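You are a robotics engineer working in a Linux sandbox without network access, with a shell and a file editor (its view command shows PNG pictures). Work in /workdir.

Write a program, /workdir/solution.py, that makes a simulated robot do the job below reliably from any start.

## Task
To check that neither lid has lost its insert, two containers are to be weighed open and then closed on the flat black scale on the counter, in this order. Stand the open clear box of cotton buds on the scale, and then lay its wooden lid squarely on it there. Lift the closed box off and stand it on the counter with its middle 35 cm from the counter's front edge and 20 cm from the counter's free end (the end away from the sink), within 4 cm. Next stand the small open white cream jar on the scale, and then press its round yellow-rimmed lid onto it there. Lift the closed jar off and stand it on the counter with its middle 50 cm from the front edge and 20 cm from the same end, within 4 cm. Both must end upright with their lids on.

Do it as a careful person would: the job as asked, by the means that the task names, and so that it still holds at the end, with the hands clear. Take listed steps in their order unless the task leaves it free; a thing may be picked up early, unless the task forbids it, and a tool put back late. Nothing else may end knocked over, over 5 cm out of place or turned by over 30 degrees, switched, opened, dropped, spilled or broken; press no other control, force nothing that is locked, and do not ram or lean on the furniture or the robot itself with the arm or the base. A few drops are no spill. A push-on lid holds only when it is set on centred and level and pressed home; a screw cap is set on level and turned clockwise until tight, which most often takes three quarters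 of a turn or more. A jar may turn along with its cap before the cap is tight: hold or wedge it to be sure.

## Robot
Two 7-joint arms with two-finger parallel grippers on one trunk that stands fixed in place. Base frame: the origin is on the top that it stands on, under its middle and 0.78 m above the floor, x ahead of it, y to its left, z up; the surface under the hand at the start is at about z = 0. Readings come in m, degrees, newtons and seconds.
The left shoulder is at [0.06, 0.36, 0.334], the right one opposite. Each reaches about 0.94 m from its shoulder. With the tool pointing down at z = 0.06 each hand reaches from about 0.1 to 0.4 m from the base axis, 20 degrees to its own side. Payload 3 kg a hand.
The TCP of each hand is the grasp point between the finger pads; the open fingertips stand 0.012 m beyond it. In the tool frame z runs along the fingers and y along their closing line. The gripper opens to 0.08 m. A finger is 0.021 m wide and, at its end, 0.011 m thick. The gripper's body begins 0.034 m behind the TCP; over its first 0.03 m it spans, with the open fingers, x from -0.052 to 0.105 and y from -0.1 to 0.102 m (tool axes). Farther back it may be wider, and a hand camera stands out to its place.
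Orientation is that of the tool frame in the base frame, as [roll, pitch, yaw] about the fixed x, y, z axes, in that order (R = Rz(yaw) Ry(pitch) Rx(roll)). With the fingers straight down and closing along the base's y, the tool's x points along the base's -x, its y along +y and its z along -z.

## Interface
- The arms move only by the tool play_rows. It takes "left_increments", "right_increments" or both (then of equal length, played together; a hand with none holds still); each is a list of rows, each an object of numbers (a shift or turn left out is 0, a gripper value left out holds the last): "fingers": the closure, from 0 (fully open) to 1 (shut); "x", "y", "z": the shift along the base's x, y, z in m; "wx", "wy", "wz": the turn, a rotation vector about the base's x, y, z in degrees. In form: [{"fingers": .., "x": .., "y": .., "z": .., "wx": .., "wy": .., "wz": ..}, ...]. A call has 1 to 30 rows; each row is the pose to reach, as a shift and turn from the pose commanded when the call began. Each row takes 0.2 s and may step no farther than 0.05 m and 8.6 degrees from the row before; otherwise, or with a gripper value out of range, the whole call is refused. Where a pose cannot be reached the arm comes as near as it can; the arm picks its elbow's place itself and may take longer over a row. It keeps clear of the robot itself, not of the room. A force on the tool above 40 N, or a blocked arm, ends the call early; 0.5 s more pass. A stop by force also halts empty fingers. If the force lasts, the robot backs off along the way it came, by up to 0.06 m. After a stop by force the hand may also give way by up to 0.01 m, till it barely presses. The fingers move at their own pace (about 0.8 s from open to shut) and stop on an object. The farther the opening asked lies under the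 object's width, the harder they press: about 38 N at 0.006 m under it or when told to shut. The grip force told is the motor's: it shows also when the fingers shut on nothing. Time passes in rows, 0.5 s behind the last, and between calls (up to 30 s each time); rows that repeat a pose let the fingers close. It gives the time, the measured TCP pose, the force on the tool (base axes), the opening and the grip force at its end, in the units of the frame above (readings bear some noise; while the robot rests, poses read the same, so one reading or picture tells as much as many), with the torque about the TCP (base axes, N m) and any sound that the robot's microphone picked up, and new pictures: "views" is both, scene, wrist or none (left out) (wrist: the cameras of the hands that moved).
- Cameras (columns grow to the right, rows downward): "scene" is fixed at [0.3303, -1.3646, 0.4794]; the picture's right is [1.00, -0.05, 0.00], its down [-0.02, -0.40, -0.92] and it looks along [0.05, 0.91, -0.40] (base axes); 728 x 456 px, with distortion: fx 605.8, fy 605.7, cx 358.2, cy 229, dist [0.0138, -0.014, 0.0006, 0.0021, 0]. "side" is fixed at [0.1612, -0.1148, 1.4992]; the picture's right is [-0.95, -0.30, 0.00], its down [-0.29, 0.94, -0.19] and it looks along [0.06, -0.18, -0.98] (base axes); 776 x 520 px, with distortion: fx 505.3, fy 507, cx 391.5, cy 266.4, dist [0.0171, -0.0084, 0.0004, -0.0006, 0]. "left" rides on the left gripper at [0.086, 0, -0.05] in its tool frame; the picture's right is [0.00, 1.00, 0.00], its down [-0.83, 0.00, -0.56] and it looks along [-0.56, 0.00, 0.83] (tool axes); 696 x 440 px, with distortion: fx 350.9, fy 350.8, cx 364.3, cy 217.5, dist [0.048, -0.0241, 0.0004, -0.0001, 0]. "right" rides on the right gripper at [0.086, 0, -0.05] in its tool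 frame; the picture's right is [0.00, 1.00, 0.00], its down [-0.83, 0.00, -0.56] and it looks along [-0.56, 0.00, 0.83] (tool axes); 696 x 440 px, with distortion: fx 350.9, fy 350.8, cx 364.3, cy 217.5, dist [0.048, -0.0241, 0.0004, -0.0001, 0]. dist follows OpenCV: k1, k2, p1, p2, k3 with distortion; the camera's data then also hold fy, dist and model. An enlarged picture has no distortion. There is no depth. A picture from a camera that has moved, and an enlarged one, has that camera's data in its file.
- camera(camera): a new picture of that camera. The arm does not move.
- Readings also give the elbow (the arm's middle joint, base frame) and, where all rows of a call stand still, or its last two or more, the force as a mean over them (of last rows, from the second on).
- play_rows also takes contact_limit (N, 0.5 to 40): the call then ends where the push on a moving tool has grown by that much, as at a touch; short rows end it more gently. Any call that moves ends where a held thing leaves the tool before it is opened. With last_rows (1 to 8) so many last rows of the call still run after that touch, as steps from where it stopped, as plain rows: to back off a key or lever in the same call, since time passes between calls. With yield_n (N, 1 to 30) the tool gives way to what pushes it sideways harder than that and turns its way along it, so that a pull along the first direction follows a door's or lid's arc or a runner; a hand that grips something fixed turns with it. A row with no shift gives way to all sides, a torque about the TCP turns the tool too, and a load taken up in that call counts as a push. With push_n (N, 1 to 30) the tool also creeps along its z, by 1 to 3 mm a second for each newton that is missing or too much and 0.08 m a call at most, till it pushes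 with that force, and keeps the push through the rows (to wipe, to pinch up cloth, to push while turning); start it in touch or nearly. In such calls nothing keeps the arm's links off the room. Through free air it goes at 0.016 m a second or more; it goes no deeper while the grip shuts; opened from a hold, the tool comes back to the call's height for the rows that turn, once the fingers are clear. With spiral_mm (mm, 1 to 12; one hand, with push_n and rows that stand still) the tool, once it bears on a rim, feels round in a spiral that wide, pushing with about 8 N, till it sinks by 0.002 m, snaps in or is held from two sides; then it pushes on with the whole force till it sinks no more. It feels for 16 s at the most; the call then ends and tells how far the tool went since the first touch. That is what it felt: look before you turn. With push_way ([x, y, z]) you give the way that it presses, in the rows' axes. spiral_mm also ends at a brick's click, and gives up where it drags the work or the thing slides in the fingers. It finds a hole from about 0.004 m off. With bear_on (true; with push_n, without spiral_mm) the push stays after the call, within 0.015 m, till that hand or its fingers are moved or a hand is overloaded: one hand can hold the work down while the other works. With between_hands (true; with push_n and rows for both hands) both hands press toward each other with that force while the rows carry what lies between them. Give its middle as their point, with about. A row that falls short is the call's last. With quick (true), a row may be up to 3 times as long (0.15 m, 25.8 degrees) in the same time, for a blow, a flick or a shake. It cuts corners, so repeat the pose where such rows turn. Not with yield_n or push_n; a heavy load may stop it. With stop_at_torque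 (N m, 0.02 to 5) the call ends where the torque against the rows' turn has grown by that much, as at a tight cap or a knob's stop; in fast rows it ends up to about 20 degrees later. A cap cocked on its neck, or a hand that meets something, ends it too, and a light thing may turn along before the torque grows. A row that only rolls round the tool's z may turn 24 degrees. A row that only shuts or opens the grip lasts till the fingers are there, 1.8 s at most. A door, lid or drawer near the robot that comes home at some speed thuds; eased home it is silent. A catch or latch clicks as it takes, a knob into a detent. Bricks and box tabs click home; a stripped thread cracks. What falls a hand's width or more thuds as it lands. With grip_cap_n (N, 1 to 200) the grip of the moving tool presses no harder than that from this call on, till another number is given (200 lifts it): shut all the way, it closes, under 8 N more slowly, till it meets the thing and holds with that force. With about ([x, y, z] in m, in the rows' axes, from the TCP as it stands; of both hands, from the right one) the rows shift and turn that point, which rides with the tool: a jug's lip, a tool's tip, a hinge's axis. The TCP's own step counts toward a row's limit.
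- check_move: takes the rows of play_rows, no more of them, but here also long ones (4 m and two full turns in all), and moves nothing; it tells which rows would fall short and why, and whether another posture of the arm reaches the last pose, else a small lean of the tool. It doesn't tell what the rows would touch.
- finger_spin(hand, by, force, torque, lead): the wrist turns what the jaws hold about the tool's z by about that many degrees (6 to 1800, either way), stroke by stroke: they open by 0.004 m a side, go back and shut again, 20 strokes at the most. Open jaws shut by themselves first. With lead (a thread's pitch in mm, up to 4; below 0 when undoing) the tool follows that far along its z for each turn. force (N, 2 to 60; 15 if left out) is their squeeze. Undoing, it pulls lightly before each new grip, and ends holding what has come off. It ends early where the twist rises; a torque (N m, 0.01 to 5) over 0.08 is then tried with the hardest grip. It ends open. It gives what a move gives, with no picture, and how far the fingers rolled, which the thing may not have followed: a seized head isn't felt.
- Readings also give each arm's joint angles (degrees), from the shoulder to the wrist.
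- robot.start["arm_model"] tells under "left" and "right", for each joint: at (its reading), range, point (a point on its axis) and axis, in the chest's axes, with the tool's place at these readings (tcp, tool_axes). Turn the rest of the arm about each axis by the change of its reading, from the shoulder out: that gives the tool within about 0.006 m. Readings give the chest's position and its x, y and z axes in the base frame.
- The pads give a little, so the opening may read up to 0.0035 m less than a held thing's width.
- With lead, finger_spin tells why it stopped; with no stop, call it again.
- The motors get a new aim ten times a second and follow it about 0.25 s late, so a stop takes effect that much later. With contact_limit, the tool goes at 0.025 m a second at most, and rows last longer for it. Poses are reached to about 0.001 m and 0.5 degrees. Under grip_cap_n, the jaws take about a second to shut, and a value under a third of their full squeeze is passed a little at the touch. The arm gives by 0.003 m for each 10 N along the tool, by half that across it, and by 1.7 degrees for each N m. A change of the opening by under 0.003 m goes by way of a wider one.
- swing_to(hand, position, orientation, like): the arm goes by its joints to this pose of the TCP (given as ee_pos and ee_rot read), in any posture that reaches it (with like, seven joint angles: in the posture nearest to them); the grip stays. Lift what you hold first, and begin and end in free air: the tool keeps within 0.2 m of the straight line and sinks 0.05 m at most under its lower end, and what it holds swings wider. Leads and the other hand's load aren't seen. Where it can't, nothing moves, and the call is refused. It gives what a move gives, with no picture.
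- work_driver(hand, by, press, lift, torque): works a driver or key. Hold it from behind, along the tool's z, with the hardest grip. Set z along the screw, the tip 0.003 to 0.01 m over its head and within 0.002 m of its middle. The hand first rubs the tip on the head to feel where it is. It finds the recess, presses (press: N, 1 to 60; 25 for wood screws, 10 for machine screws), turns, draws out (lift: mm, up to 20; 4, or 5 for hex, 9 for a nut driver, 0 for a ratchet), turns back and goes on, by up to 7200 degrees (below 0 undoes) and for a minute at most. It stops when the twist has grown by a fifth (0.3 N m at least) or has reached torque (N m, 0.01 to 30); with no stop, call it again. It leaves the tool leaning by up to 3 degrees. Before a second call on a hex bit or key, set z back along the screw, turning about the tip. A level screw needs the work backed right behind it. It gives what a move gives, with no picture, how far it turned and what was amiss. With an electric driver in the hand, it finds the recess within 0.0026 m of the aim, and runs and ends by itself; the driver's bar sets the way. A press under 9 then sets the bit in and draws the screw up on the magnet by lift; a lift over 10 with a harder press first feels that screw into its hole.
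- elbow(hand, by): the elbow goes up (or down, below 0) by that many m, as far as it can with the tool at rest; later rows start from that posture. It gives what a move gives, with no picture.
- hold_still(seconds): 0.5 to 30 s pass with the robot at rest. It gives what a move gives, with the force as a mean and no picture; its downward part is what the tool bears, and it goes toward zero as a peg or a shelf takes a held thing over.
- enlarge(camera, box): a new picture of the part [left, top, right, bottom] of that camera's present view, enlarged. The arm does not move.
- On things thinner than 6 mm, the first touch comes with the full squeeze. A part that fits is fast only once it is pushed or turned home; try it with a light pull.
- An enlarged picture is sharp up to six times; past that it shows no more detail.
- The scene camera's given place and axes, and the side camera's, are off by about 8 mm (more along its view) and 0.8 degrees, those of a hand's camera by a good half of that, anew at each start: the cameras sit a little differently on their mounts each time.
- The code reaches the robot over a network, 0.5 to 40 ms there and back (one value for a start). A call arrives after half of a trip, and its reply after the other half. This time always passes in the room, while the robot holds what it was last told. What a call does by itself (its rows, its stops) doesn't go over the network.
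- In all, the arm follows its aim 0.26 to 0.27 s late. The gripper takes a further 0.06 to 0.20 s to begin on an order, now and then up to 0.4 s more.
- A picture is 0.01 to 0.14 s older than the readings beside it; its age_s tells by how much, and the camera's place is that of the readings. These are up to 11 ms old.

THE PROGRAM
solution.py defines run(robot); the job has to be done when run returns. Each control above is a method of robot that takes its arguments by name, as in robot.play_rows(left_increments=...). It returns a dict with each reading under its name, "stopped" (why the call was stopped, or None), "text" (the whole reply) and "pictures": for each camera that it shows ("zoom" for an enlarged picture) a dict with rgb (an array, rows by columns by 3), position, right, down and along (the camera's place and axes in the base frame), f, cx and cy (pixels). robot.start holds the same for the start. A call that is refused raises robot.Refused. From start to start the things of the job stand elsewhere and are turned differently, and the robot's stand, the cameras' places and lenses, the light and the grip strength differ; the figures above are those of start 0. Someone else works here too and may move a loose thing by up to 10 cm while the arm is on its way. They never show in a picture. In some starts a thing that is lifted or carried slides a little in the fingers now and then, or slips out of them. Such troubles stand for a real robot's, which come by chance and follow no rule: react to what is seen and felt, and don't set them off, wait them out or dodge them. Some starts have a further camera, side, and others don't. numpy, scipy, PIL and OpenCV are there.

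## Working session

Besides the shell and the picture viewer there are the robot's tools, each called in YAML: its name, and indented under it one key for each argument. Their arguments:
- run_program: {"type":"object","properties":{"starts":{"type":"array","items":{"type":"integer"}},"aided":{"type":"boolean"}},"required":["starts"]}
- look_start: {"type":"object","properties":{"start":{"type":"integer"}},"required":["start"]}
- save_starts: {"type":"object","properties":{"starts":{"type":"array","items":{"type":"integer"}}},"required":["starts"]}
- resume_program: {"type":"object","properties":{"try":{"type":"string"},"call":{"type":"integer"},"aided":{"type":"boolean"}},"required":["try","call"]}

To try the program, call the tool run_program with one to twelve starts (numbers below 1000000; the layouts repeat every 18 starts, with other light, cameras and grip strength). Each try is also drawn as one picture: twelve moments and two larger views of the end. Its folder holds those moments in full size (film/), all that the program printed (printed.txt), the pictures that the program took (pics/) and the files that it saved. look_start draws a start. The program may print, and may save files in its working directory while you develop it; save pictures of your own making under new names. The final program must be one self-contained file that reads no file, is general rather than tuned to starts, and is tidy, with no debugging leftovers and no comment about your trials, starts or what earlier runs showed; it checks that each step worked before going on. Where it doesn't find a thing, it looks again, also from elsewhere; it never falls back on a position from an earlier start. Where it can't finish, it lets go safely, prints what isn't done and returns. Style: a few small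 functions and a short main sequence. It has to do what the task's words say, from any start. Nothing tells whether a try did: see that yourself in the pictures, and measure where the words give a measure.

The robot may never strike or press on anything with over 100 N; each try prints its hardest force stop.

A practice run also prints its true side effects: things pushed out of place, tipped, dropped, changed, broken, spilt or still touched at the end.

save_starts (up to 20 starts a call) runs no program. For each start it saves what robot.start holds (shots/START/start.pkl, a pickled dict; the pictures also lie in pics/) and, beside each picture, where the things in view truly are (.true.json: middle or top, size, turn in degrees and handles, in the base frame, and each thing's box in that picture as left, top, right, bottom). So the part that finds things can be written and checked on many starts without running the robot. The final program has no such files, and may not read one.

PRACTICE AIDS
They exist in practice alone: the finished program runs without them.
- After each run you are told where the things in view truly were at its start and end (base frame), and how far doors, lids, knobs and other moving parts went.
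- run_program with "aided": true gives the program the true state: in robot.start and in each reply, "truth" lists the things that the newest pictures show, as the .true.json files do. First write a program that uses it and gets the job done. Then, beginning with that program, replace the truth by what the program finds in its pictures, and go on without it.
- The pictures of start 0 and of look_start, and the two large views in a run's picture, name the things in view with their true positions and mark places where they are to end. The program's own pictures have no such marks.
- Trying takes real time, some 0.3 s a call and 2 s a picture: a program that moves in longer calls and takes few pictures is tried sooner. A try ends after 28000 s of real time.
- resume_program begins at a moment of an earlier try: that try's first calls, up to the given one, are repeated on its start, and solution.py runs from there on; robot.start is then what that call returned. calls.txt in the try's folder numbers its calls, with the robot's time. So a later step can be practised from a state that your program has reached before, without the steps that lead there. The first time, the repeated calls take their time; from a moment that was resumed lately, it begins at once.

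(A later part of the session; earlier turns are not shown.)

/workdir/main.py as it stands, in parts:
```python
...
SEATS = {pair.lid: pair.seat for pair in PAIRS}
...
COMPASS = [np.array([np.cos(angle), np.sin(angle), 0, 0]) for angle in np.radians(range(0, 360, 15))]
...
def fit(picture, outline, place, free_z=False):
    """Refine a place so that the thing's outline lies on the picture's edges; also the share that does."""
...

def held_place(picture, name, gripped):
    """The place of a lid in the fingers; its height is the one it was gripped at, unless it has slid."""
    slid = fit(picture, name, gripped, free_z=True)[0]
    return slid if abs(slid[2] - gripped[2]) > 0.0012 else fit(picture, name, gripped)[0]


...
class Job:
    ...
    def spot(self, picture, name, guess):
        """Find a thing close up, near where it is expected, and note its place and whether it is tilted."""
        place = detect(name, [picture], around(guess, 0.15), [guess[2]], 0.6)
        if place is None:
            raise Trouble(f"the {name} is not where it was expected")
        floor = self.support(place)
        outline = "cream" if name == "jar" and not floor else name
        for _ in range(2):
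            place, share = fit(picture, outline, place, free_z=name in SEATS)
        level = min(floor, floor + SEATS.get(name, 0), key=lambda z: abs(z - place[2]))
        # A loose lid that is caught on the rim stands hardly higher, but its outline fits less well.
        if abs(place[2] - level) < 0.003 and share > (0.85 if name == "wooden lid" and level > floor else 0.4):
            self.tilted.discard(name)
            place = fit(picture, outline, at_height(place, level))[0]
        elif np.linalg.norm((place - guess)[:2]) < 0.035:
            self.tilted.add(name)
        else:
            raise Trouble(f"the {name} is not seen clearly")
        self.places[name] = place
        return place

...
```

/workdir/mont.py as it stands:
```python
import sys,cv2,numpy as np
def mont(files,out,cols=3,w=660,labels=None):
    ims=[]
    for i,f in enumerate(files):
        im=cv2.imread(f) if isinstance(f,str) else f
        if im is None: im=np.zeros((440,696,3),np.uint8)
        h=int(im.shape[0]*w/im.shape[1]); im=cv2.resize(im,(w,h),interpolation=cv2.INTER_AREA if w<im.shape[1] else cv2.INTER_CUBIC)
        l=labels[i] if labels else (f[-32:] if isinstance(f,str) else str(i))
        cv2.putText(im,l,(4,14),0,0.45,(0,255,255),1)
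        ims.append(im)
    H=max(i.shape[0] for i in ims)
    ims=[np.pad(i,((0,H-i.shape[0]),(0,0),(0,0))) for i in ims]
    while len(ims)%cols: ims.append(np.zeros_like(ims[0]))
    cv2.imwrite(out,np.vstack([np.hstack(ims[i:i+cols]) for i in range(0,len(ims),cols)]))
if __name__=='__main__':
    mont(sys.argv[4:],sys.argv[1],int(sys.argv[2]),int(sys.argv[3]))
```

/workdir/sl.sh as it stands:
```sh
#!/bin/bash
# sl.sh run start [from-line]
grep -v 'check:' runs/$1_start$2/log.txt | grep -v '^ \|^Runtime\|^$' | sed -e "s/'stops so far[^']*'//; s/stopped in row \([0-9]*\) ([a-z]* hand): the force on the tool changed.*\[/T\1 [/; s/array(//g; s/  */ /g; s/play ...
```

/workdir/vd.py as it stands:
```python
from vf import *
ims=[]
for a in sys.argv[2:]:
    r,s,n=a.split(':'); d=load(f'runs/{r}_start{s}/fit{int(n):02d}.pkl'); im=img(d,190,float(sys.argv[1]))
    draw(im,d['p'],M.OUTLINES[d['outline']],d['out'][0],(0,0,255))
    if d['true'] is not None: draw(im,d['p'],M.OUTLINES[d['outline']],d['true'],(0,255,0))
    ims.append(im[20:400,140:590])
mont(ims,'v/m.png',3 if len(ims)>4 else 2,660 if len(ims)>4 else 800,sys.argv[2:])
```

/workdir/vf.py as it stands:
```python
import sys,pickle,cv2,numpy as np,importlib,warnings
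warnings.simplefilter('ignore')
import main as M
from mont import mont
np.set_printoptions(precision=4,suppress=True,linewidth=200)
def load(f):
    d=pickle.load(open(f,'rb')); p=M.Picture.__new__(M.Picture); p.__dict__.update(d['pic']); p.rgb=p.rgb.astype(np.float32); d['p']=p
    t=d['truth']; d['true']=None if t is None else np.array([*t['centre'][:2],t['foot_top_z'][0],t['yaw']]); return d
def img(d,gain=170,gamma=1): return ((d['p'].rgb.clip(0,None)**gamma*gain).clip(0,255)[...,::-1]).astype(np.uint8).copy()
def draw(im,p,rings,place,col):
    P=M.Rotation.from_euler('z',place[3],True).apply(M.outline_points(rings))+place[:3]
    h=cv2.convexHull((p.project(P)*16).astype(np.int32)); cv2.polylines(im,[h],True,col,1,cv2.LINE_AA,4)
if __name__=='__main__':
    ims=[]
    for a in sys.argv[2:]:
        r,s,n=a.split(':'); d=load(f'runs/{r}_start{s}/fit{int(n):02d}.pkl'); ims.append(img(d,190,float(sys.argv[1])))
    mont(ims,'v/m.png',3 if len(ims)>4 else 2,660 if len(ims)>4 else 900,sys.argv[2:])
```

```bash
cd /workdir; W=170 ./sl.sh 017 96 | sed -n '/stand_on_scale jar/,$p' | grep -v "settle\|detect" | cut -c1-170 | head -90
```

```text
[126|269s] stand_on_scale jar
[126|269s] move jar
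[128|269s] plan 14 right 0 [ 0.054 -0.152 0.036 90. -25. ] via [0. 0.] lift 0.060 [0.1 0. ] end [ 0.276 -0.592 0.06 45. -25. ]
[129|276s] fit 30 cream [ 0.0631 -0.1483 0. 0. ] share 0.26 
[129|276s] fit 31 cream [ 0.0634 -0.1488 0. 0. ] share 0.28 
[129|276s] TILTED jar
[132|282s] stand_on_scale jar
[132|282s] move jar
[134|282s] plan 17 right 0 [ 0.0634 -0.1488 0.036 105. -25. ] via [0. 0.] lift 0.060 [0.1 0. ] end [ 0.276 -0.592 0.06 45. -25. ]
[135|289s] fit 32 cream [ 0.066 -0.1557 0. 0. ] share 0.33 
[135|289s] fit 33 cream [ 0.0655 -0.1547 0. 0. ] share 0.34 
[135|289s] TILTED jar
[141|296s] pr right [0.064, -0.1473, 0.0641] F [0.4, -0.7, 1.3] gap 0.0798 T8 
[142|297s] pr right [0.0639, -0.1471, 0.0641] F [-0.5, -0.2, 1.5] gap 0.0798 T2 
[142|297s] TROUBLE a finger met something beside the jar
[159|329s] survey [-0.06 -1.05] wall 0.71 {'sca': [0.276, -0.592, 0.0, 0.0], 'woo': [0.296, -0.848, 0.036, 42.0], 'yel': [0.512, -0.66, 0.0, 0.0], 'jar': [0.054, -0.152, 
[159|329s] stand_on_scale jar
[159|329s] move jar
[161|329s] plan 20 right 0 [ 0.054 -0.152 0.036 90. -25. ] via [0. 0.] lift 0.060 [0.1 0. ] end [ 0.276 -0.592 0.06 45. -25. ]
[162|346s] fit 34 cream [ 0.0534 -0.1492 0. 0. ] share 0.88 
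[162|346s] fit 35 cream [ 0.0534 -0.1492 0. 0. ] share 0.88 
[162|346s] fit 36 cream [ 0.0534 -0.1492 0. 0. ] share 0.88 
[165|352s] stand_on_scale jar
[165|352s] move jar
[167|352s] plan 23 right 0 [ 0.0534 -0.1492 0.036 90. -25. ] via [0. 0.] lift 0.060 [0. 0.] end [ 0.276 -0.592 0.06 45. -25. ]
[168|359s] fit 37 cream [ 0.0534 -0.1492 0. 0. ] share 0.93 
[168|359s] fit 38 cream [ 0.0534 -0.1492 0. 0. ] share 0.93 
[168|359s] fit 39 cream [ 0.0534 -0.1492 0. 0. ] share 0.93 
[174|368s] pr right [0.0529, -0.1498, 0.0356] F [0.1, 0.1, 1.2] gap 0.0798 
[178|372s] grip right 1 0.0626 34.1 [ 0.0533 -0.1494 0.0362 90.1574 -25.2 ]
[180|383s] pr right [0.2764, -0.5941, 0.0607] F [0.3, 0.5, -2.8] gap 0.0626 T18 
[181|384s] pr right [0.2765, -0.5941, 0.0604] F [1.0, -0.5, 0.1] gap 0.0626 T2 
[183|387s] fit 40 jar [ 0.2759 -0.5943 0.024 0. ] share 1.00 
[183|387s] fit 41 jar [ 0.2759 -0.5943 0.024 0. ] share 1.00 
[183|387s] fit 42 jar [ 0.2759 -0.5943 0.024 0. ] share 1.00 
[186|392s] put_lid_on jar
[188|392s] plan 26 right 0 [ 0.512 -0.66 0.0145 -30. 0. ] via [0. 0.] lift 0.042 [0. 0.] end [ 0.2759 -0.5943 0.0915 -30. 0. ]
[189|396s] fit 43 jar [ 0.2764 -0.5955 0.024 0. ] share 0.94 
[189|396s] fit 44 jar [ 0.2764 -0.5955 0.024 0. ] share 0.93 
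[189|396s] fit 45 jar [ 0.2764 -0.5955 0.024 0. ] share 0.93 
[190|401s] fit 46 yellow lid [ 0.5097 -0.6603 0.0006 0. ] share 0.96 
[190|401s] fit 47 yellow lid [ 0.5097 -0.6603 0.0005 0. ] share 0.96 
[190|401s] fit 48 yellow lid [ 0.5099 -0.6605 0. 0. ] share 0.96 
[196|411s] pr right [0.5098, -0.6606, 0.0149] F [0.3, -0.1, 0.0] gap 0.0796 
[197|412s] grip right 1 0.0703 34.0 [ 0.5098 -0.6608 0.0148 -29.8 0.2 ]
[198|416s] fit 49 yellow lid [ 0.2745 -0.5922 0.0903 -30.4 ] share 0.99 
[198|416s] fit 50 yellow lid [ 0.2746 -0.5922 0.0902 -30.4 ] share 0.96 
[203|422s] pr right [0.2774, -0.5973, 0.0876] F [-0.1, 0.5, 1.3] gap 0.0703 T7 
[204|423s] pr right [0.2778, -0.5967, 0.0877] F [1.3, 0.0, 1.1] gap 0.0703 T4 
[210|430s] pr right [0.2795, -0.5975, 0.0868] F [-0.1, 0.2, 0.5] gap 0.0703 T8 
[211|431s] pr right [0.2797, -0.5977, 0.086] F [0.8, 0.0, 1.7] gap 0.0703 T5 
[216|437s] pr right [0.2772, -0.594, 0.086] F [0.2, 0.0, 2.4] gap 0.0702 T8 
[217|438s] pr right [0.2766, -0.5935, 0.0856] F [-0.6, -0.8, 3.7] gap 0.0702 T4 
[223|444s] pr right [0.2791, -0.5953, 0.0855] F [-0.7, -0.6, 1.1] gap 0.0702 T7 
[224|446s] pr right [0.2783, -0.5955, 0.0854] F [-0.4, 0.2, 1.2] gap 0.0702 T4 
[230|452s] pr right [0.2751, -0.5975, 0.0873] F [-0.3, 0.4, -0.3] gap 0.0703 T7 
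[231|453s] pr right [0.2763, -0.5977, 0.0872] F [-1.3, 0.7, 5.5] gap 0.0703 T4 
[232|455s] pr right [0.2766, -0.5982, 0.0872] F [0.2, -0.6, 0.7] gap 0.0703 T4 
[237|460s] pr right [0.2774, -0.5965, 0.0864] F [-0.3, -0.7, 1.4] gap 0.0703 T8 
[238|461s] pr right [0.2777, -0.5955, 0.0868] F [-0.5, -0.7, 0.8] gap 0.0703 T3 
[239|463s] pr right [0.2773, -0.5949, 0.0854] F [0.0, -0.6, -0.3] gap 0.0703 T5 
[240|464s] pr right [0.2774, -0.5954, 0.0851] F [-0.4, 0.2, 3.3] gap 0.0703 T4 
[246|471s] pr right [0.2781, -0.5963, 0.0857] F [0.1, -0.9, 1.7] gap 0.0703 T8 
[247|472s] pr right [0.2766, -0.5957, 0.0816] F [0.1, -0.3, 0.6] gap 0.0703 T6 ['heard: snap']
[248|473s] pr right [0.2763, -0.5966, 0.0817] F [-0.4, -0.1, 1.6] gap 0.0703 T3 
[250|476s] fit 51 yellow lid [ 0.2755 -0.5958 0.0685 0. ] share 1.00 
[250|476s] fit 52 yellow lid [ 0.2755 -0.5958 0.0685 0. ] share 1.00 
[250|476s] fit 53 yellow lid [ 0.2762 -0.5963 0.067 0. ] share 1.00 
[253|481s] move yellow lid
[255|481s] plan 29 right 0 [ 0.2762 -0.5963 0.07 0. 0. ] via [0. 0.] lift 0.020 [0. 0.] end [ 0.44 -0.85 0.046 0. 0. ]
[256|485s] fit 54 yellow lid [ 0.2754 -0.5959 0.0687 0. ] share 1.00 
[256|485s] fit 55 yellow lid [ 0.2754 -0.5959 0.0687 0. ] share 1.00 
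[256|485s] fit 56 yellow lid [ 0.2765 -0.596 0.067 0. ] share 1.00 
[262|494s] pr right [0.2765, -0.5958, 0.0685] F [-0.3, 0.3, -0.2] gap 0.08 
[267|499s] grip right 1 0.0711 33.5 [ 0.2764 -0.5965 0.0698 -0.1014 -0.4 ]
[269|507s] pr right [0.4388, -0.8513, 0.046] F [-1.0, 0.2, 0.2] gap 0.0711 T20 
[270|508s] pr right [0.4392, -0.8513, 0.0459] F [-0.3, -0.3, 0.4] gap 0.0711 T3 
[272|511s] fit 57 yellow lid [ 0.4385 -0.8515 0.0442 0. ] share 1.00 
[272|511s] fit 58 yellow lid [ 0.4384 -0.8515 0.0443 0. ] share 1.00 
[272|511s] fit 59 yellow lid [ 0.4393 -0.8515 0.043 0. ] share 1.00 
[290|546s] survey [-0.06 -1.05] wall 0.71 {'sca': [0.276, -0.588, 0.0, 0.0], 'woo': [0.296, -0.848, 0.036, 42.0], 'yel': [0.442, -0.852, 0.043, 0.0]} [None, [-1.0, -1.1, 
[290|546s] end
```

```bash
cd /workdir; for s in 106 99; do W=170 ./sl.sh 017 $s | sed -n '/stand_on_scale jar/,/put_lid_on jar/p' | grep -v "settle\|detect"; grep -m1 survey runs/017_start$s/log.txt | cut -c 1-260; done; for s in 101 102 103 107 91 92 93 97; do grep plan runs/017_start$s/log.txt | sed 's/.*lift \([0-9.]*\).*/\1/' | tr '\n' ' '; echo; done
```

```text
[112|236s] stand_on_scale jar
[112|236s] move jar
[115|236s] plan 14 right 0 [ 0.168 0.22 0.036 105. 0. ] via [0.1 0. ] lift 0.042 [0. 0.] end [ 0.272 0.008 0.06 105. 0. ]
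[116|244s] fit 30 cream [0.2332 0.2338 0. 0. ] share 0.98 
[116|244s] fit 31 cream [0.2332 0.2338 0. 0. ] share 0.98 
[116|244s] fit 32 cream [0.2332 0.2338 0. 0. ] share 0.98 
[120|252s] stand_on_scale jar
[120|252s] move jar
[122|252s] plan 18 right 0 [ 0.2332 0.2338 0.036 105. 0. ] via [0. 0.] lift 0.042 [0. 0.] end [ 0.272 0.008 0.06 105. 0. ]
[123|259s] fit 33 cream [0.2521 0.2367 0. 0. ] share 0.97 
[123|259s] fit 34 cream [0.2521 0.2367 0. 0. ] share 0.97 
[123|259s] fit 35 cream [0.2521 0.2367 0. 0. ] share 0.97 
[126|266s] stand_on_scale jar
[126|266s] move jar
[128|266s] plan 21 right 0 [ 0.2521 0.2367 0.036 105. 0. ] via [0. 0.] lift 0.042 [0. 0.] end [ 0.272 0.008 0.06 105. 0. ]
[129|273s] fit 36 cream [0.2519 0.2365 0. 0. ] share 0.97 
[129|273s] fit 37 cream [0.2519 0.2365 0. 0. ] share 0.97 
[129|273s] fit 38 cream [0.2519 0.2365 0. 0. ] share 0.97 
[135|282s] pr right [0.2521, 0.2366, 0.0377] F [0.1, 0.2, 0.4] gap 0.0799 
[140|287s] grip right 1 0.0624 22.0 [ 0.2521 0.2356 0.0357 104.6005 -0.1 ]
[142|293s] pr right [0.2716, 0.008, 0.06] F [-0.7, -0.1, -1.7] gap 0.0624 T12 
[143|294s] pr right [0.2718, 0.0079, 0.0599] F [0.5, 0.0, -1.1] gap 0.0624 T2 
[145|297s] fit 39 jar [0.2723 0.0088 0.024 0. ] share 0.94 
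[145|297s] fit 40 jar [0.2723 0.0088 0.024 0. ] share 0.94 
[145|297s] fit 41 jar [0.2723 0.0088 0.024 0. ] share 0.94 
[148|304s] put_lid_on jar
[28|50s] survey [-0.064 -0.455] wall 0.705 {'sca': [0.272, 0.008, 0.0, 0.0], 'woo': [0.642, 0.032, 0.0, -66.0], 'box': [0.488, 0.219, 0.0, 66.0], 'yel': [0.51, -0.062, 0.0, 0.0], 'jar': [0.168, 0.22, 0.0, 0.0]} [[3.1, -1.3, -1.5], [-0.8, 2.4, -9.1]]
[105|229s] stand_on_scale jar
[105|229s] move jar
[117|229s] plan 23 right 0 [ 0.104 0.218 0.036 120. 15. ] via [0.1 0. ] lift 0.042 [0. 0.] end [ 0.276 -0.092 0.06 150. 15. ]
[119|238s] fit 30 cream [0.03 0.1989 0. 0. ] share 0.44 
[119|238s] fit 31 cream [0.0301 0.1989 0. 0. ] share 0.44 
[119|238s] fit 32 cream [0.03 0.1989 0. 0. ] share 0.45 
[124|246s] stand_on_scale jar
[124|246s] move jar
[206|246s] plan 107 left 0 [ 0.03 0.1989 0.036 -60. -45. ] via [0. 0.] lift 0.042 [0.1 0. ] end [ 0.276 -0.092 0.06 -30. -45. ]
[207|259s] fit 33 cream [0.0135 0.2052 0. 0. ] share 0.76 
[207|259s] fit 34 cream [0.0135 0.2053 0. 0. ] share 0.76 
[207|259s] fit 35 cream [0.0135 0.2053 0. 0. ] share 0.75 
[210|265s] stand_on_scale jar
[210|265s] move jar
[274|265s] plan 172 left 0 [ 0.0135 0.2053 0.036 -75. -45. ] via [0. 0.] lift 0.042 [0.2 0. ] end [ 0.276 -0.092 0.06 -75. -45. ]
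[275|278s] fit 36 cream [0.0135 0.2055 0. 0. ] share 1.00 
[275|278s] fit 37 cream [0.0135 0.2055 0. 0. ] share 1.00 
[275|278s] fit 38 cream [0.0135 0.2055 0. 0. ] share 1.00 
[281|287s] pr left [0.0125, 0.2055, 0.0356] F [0.2, -0.1, 0.1] gap 0.0799 
[286|291s] grip left 1 0.063 29.5 [ 0.0138 0.2061 0.0356 -74.875 -45.1016]
[288|299s] pr left [0.2765, -0.0922, 0.0594] F [0.5, 0.2, 0.4] gap 0.063 T12 
[289|300s] pr left [0.2765, -0.0924, 0.0593] F [0.4, 0.2, 0.7] gap 0.063 T3 
[291|303s] fit 39 jar [ 0.2752 -0.093 0.024 0. ] share 1.00 
[291|303s] fit 40 jar [ 0.2752 -0.093 0.024 0. ] share 1.00 
[291|303s] fit 41 jar [ 0.2752 -0.093 0.024 0. ] share 1.00 
[295|312s] put_lid_on jar
[28|49s] survey [-0.064 -0.556] wall 0.705 {'sca': [0.276, -0.092, 0.0, 0.0], 'woo': [0.618, 0.016, 0.0, 48.0], 'box': [0.475, 0.107, 0.0, 0.0], 'yel': [0.51, -0.164, 0.0, 0.0], 'jar': [0.104, 0.218, 0.0, 0.0]} [[0.4, 1.3, 2.5], [0.8, 1.2, -1.5]]
0.042 0.042 0.020 0.042 0.042 0.020 
0.042 0.042 0.020 0.042 0.042 0.020 
0.042 0.042 0.020 0.130 0.042 0.020 
0.042 0.042 0.020 0.042 0.042 0.020 
0.042 0.042 0.020 0.042 0.042 0.020 
0.042 [44|112s]   plan 3 None 0.042 0.020 0.042 0.042 0.020 
0.042 0.060 0.042 0.020 0.100 0.042 0.020 
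0.042 [48|109s]   plan 3 None 0.042 0.020 0.042 0.042 0.020 
```

```bash
cd /workdir; grep -A1 -B1 "fit 30 \|fit 32 \|fit 34 " runs/017_start96/log.txt; python vd.py 1 017:96:31 017:96:33 017:96:35 017:99:31
```

```text
[129|276s]   detect jar 1 0.44 [ 0.064 -0.15   0.     0.   ]
[129|276s]   fit 30 cream [ 0.0631 -0.1483  0.      0.    ] share 0.26 
[129|276s]   fit 31 cream [ 0.0634 -0.1488  0.      0.    ] share 0.28 
--
[135|289s]   detect jar 1 0.44 [ 0.0694 -0.1508  0.      0.    ]
[135|289s]   fit 32 cream [ 0.066  -0.1557  0.      0.    ] share 0.33 
[135|289s]   fit 33 cream [ 0.0655 -0.1547  0.      0.    ] share 0.34 
--
[162|346s]   detect jar 1 0.51 [ 0.062 -0.148  0.     0.   ]
[162|346s]   fit 34 cream [ 0.0534 -0.1492  0.      0.    ] share 0.88 
[162|346s]   fit 35 cream [ 0.0534 -0.1492  0.      0.    ] share 0.88 
```

View /workdir/v/m.png

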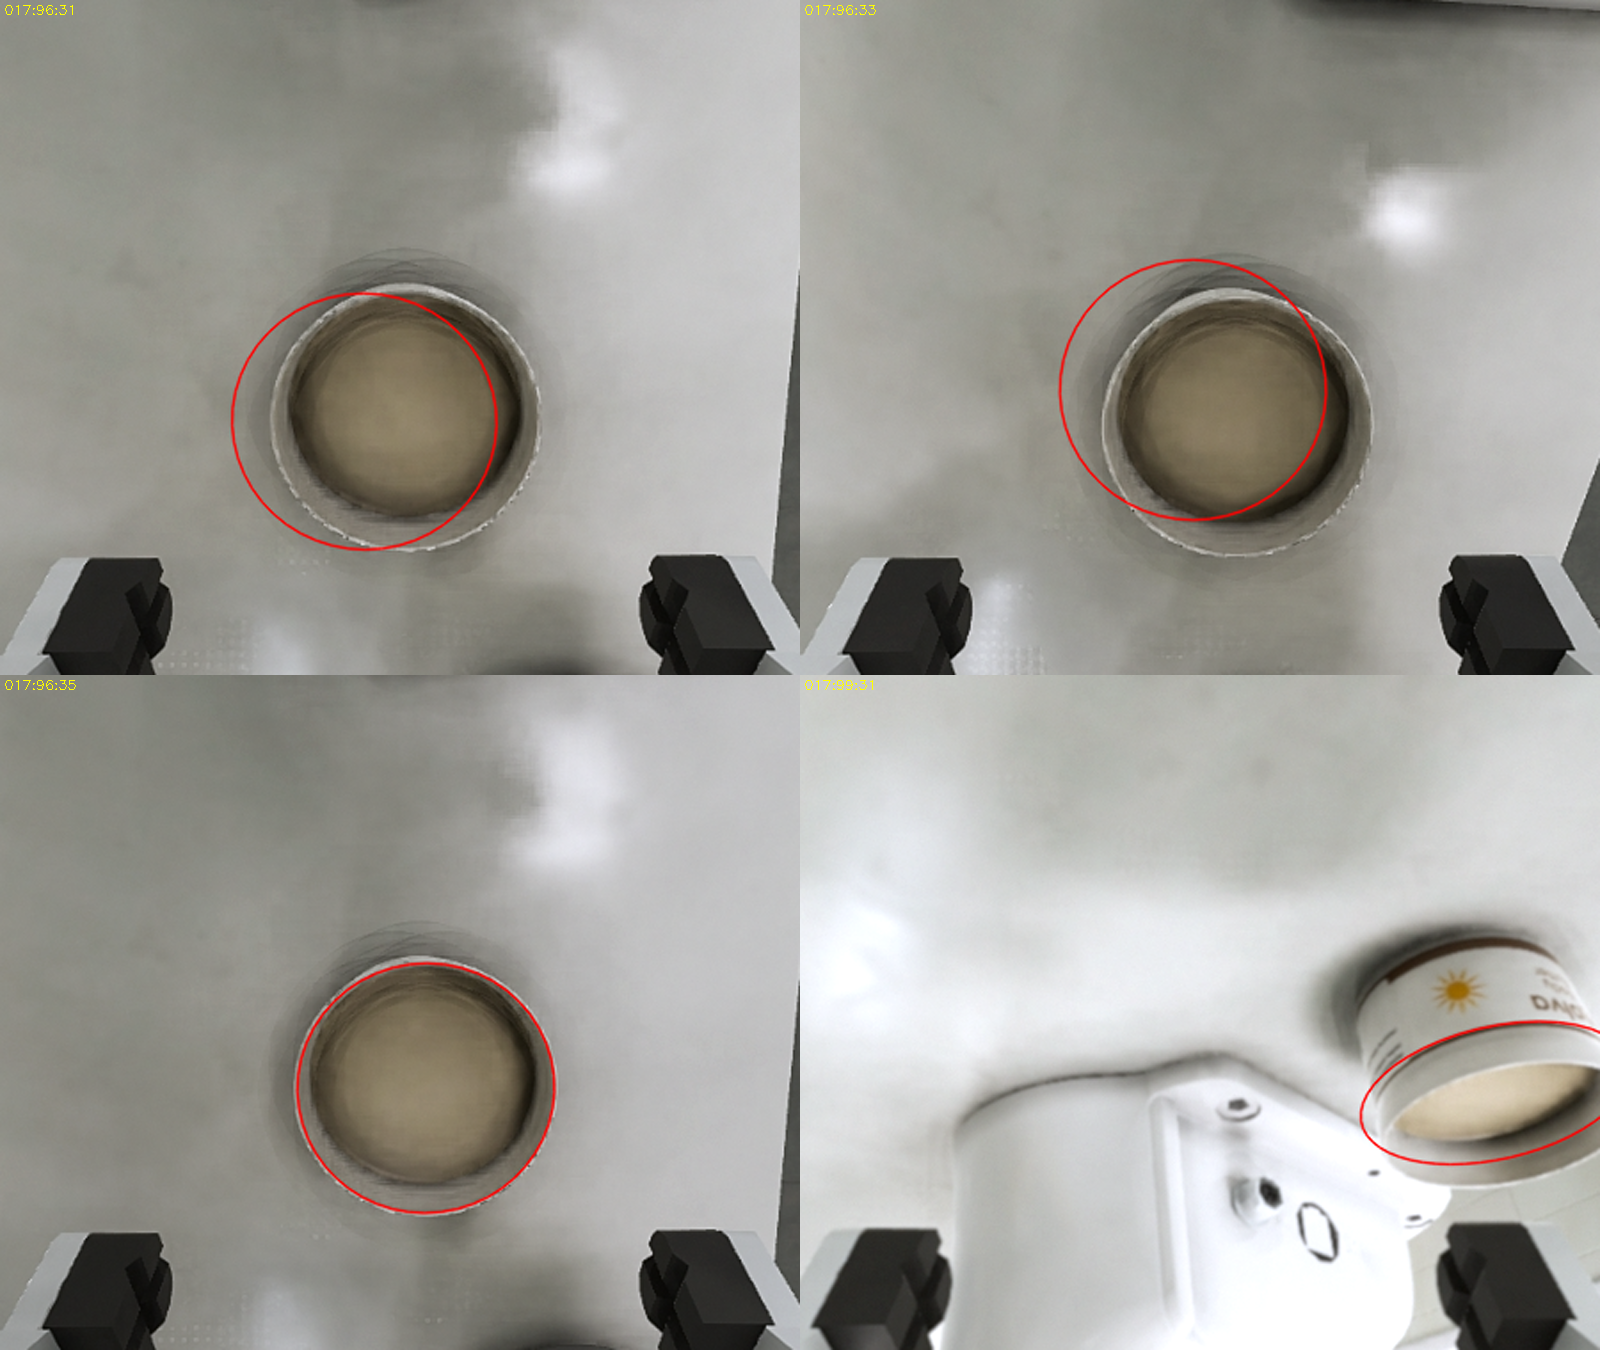

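```bash
cd /workdir; python - <<'E'
s=open('main.py').read()
s=s.replace('''def held_place(picture, name, gripped):''','''def lock_on(picture, outline, place, free_z):
    """Fit an outline from a rough place and, if that goes badly, from places around it."""
    def attempt(start):
        return fit(picture, outline, fit(picture, outline, start, free_z)[0], free_z)

    first = attempt(place)
    others = (attempt(place + 0.01 * way) for way in COMPASS[::4] if first[1] < 0.6)
    return max([first, *(other for other in others if other[1] > first[1] + 0.2)], key=lambda item: item[1])


def held_place(picture, name, gripped):''')
s=s.replace('''        for _ in range(2):
            place, share = fit(picture, outline, place, free_z=name in SEATS)
''','''        place, share = lock_on(picture, outline, place, free_z=name in SEATS)
''')
s=s.replace("if abs(place[2] - level) < 0.003 and share","if abs(place[2] - level) < 0.005 and share")
open('main.py','w').write(s)
E
cat > t22.py <<'E'
# re-run spot on every saved close-up (first fit of each picture) and compare with what the run got / the truth
import glob,sys,numpy as np,pickle,warnings
warnings.simplefilter('ignore')
import main as M
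from vf import load
R={}
for run in sorted(glob.glob(f'runs/{sys.argv[1]}')):
    if not glob.glob(run+'/survey1.pkl'): continue
    sc=pickle.load(open(run+'/survey1.pkl','rb'))['places']['scale']
    G={}
    for f in sorted(glob.glob(run+'/fit*.pkl'),key=lambda f:int(f.split('fit')[-1][:-4])):
        d=pickle.load(open(f,'rb')); G.setdefault(tuple(d['pic']['place'].round(4)),[]).append(f)
    for fs in list(G.values())[:24]:
        d=load(fs[0]); last=pickle.load(open(fs[-1],'rb'))['out']
        if d['guess'][2]>0.072 or (d['free'] and len(fs)<3 and d['guess'][2]>0.04 and False): continue
        name={'cream':'jar'}.get(d['outline'],d['outline'])
        job=M.Job.__new__(M.Job); job.tilted=set(); job.places={'scale':sc}
        try: pl=job.spot(d['p'],name,d['guess'])
        except M.Trouble as e: print(fs[0],e); continue
        ref=last[0] if d['true'] is None else d['true']; e=np.hypot(*(pl-ref)[:2])*1e3
        tilt=None if d['truth'] is None else d['truth']['tilt']
        if e>3.5 or job.tilted or (tilt or 0)>1: print(fs[0],name,round(e,1),job.tilted,'tilt',tilt,pl.round(4),ref.round(4),round(last[1],2),flush=True)
        R.setdefault(d['outline'],[]).append(e)
for k,v in R.items(): print(k,len(v),np.median(v).round(1),np.max(v).round(1))
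E
(timeout 560 python t22.py '017_*' > v/a.txt 2>&1 & timeout 560 python t22.py '016_*' > v/b.txt 2>&1; wait); cat v/a.txt v/b.txt
```

```text
runs/017_start93/fit04.pkl box 15.0 set() tilt None [ 0.2825 -0.6928  0.024  45.4   ] [ 0.2719 -0.6821  0.024  45.5   ] 0.34
runs/017_start96/fit30.pkl jar 9.8 set() tilt None [ 0.0536 -0.1492  0.      0.    ] [ 0.0634 -0.1488  0.      0.    ] 0.28
runs/017_start96/fit32.pkl jar 13.7 set() tilt None [ 0.053 -0.149  0.     0.   ] [ 0.0655 -0.1547  0.      0.    ] 0.34
runs/017_start99/fit30.pkl jar 16.7 set() tilt None [0.0155 0.2072 0.     0.    ] [0.03   0.1989 0.     0.    ] 0.45
box 39 0.0 15.0
wooden lid 73 0.0 0.9
cream 18 0.0 16.7
jar 22 0.0 0.0
yellow lid 44 0.0 0.0
runs/016_start74/fit36.pkl jar 13.2 {'jar'} tilt 30 [0.2172 0.1032 0.     0.    ] [  0.218   0.09   -0.008 127.   ] 0.38
runs/016_start74/fit38.pkl jar 16.3 set() tilt 30 [0.2173 0.1063 0.     0.    ] [  0.218   0.09   -0.008 127.   ] 0.42
runs/016_start74/fit41.pkl jar 16.3 {'jar'} tilt 30 [0.2173 0.1063 0.     0.    ] [  0.218   0.09   -0.008 127.   ] 0.39
runs/016_start74/fit43.pkl jar 16.5 {'jar'} tilt 30 [0.2171 0.1065 0.     0.    ] [  0.218   0.09   -0.008 127.   ] 0.29
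runs/016_start74/fit45.pkl jar 12.8 {'jar'} tilt 30 [0.2173 0.1028 0.     0.    ] [  0.218   0.09   -0.008 127.   ] 0.39
box 22 1.2 2.1
wooden lid 27 1.2 2.2
cream 8 13.0 16.5
jar 10 1.4 1.7
yellow lid 14 1.1 1.7
```

```bash
cd /workdir; W=170 ./sl.sh 017 93 | grep -v "settle" | head -40; python vd.py 0.6 017:93:05 017:93:08
```

```text
[21|39s] survey [-0.064 -1.142] wall 0.705 {'sca': [0.272, -0.684, 0.0, 0.0], 'woo': [0.628, -0.67, 0.0, -18.0], 'box': [0.475, -0.486, 0.0, 0.0], 'yel': [0.508, -0.756, 
[21|39s] stand_on_scale box
[21|39s] move box
[23|39s] plan 2 right 0 [ 0.4745 -0.4865 0.022 0. 0. ] via [0. 0.] lift 0.042 [0. 0.] end [ 0.272 -0.684 0.046 45. 0. ]
[24|64s] detect box 1 1.09 [ 0.4745 -0.4895 0. 0. ]
[24|64s] fit 1 box [ 0.4745 -0.4898 0. 0.1 ] share 0.80 
[24|64s] fit 2 box [ 0.4745 -0.4898 0. 0.1 ] share 0.82 
[24|64s] fit 3 box [ 0.4745 -0.4898 0. 0.1 ] share 0.82 
[30|74s] pr right [0.4737, -0.489, 0.0205] F [0.8, -1.0, 0.0] gap 0.0801 
[34|78s] grip right 1 0.0692 38.7 [ 0.4741 -0.4899 0.0222 -0.0007 0.2 ]
[36|85s] pr right [0.2728, -0.6832, 0.0466] F [-0.5, -0.4, 1.0] gap 0.0692 T12 
[37|86s] pr right [0.2731, -0.6833, 0.0466] F [0.1, -0.8, 1.9] gap 0.0692 T2 
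[39|88s] detect box 1 1.37 [ 0.272 -0.6825 0.024 48. ]
[39|88s] fit 4 box [ 0.2719 -0.6821 0.024 45.6 ] share 0.30 
[39|88s] fit 5 box [ 0.2719 -0.6821 0.024 45.5 ] share 0.34 
[39|88s] TILTED box
[42|96s] put_lid_on box
[44|96s] plan 5 right 0 [ 0.628 -0.67 0.016 -18. 0. ] via [0. 0.] lift 0.060 [0. 0.] end [ 0.2719 -0.6821 0.0857 45.5 0. ]
[45|101s] detect box 1 1.35 [ 0.2719 -0.6821 0.024 48. ]
[45|101s] fit 6 box [ 0.2728 -0.6835 0.024 45.4 ] share 0.67 
[45|101s] fit 7 box [ 0.2727 -0.6835 0.024 45.4 ] share 0.61 
[45|101s] fit 8 box [ 0.2727 -0.6834 0.024 45.4 ] share 0.59 
[46|107s] detect wooden lid 1 0.95 [ 0.63 -0.676 0. -18. ]
[46|107s] fit 9 wooden lid [ 0.6312 -0.6766 -0.0005 -16. ] share 1.00 
[46|107s] fit 10 wooden lid [ 0.6312 -0.6766 -0.0006 -16. ] share 1.00 
[46|107s] fit 11 wooden lid [ 0.631 -0.6765 0. -15.9 ] share 0.97 
[52|118s] pr right [0.6313, -0.6763, 0.0229] F [-0.6, -0.7, 0.0] gap 0.08 T20 
[53|119s] pr right [0.6309, -0.6762, 0.0228] F [-0.9, -0.3, 0.8] gap 0.08 T3 
[53|119s] TROUBLE a finger met something beside the wooden lid
[70|152s] survey [-0.064 -1.142] wall 0.705 {'sca': [0.272, -0.684, 0.0, 0.0], 'woo': [0.626, -0.594, 0.0, -18.0], 'box': [0.272, -0.677, 0.024, 48.0], 'yel': [0.508, -0.
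[70|152s] put_lid_on box
[72|152s] plan 8 right 0 [ 0.626 -0.594 0.016 -18. 0. ] via [0. 0.] lift 0.042 [0. 0.] end [ 0.272 -0.677 0.0857 48. 0. ]
[73|174s] detect box 1 1.37 [ 0.272 -0.683 0.024 48. ]
[73|174s] fit 12 box [ 0.2719 -0.6824 0.024 45.3 ] share 0.36 
[73|174s] fit 13 box [ 0.2718 -0.6825 0.024 45.3 ] share 0.41 
[73|174s] fit 14 box [ 0.2719 -0.6825 0.024 45.4 ] share 0.44 
[74|181s] detect wooden lid 1 0.94 [ 0.628 -0.598 0. -18. ]
[74|181s] fit 15 wooden lid [ 0.6292 -0.5993 -0.0005 -19.8 ] share 1.00 
[74|181s] fit 16 wooden lid [ 0.6292 -0.5993 -0.0004 -19.8 ] share 1.00 
[74|181s] fit 17 wooden lid [ 0.629 -0.5992 0. -19.7 ] share 1.00 
```

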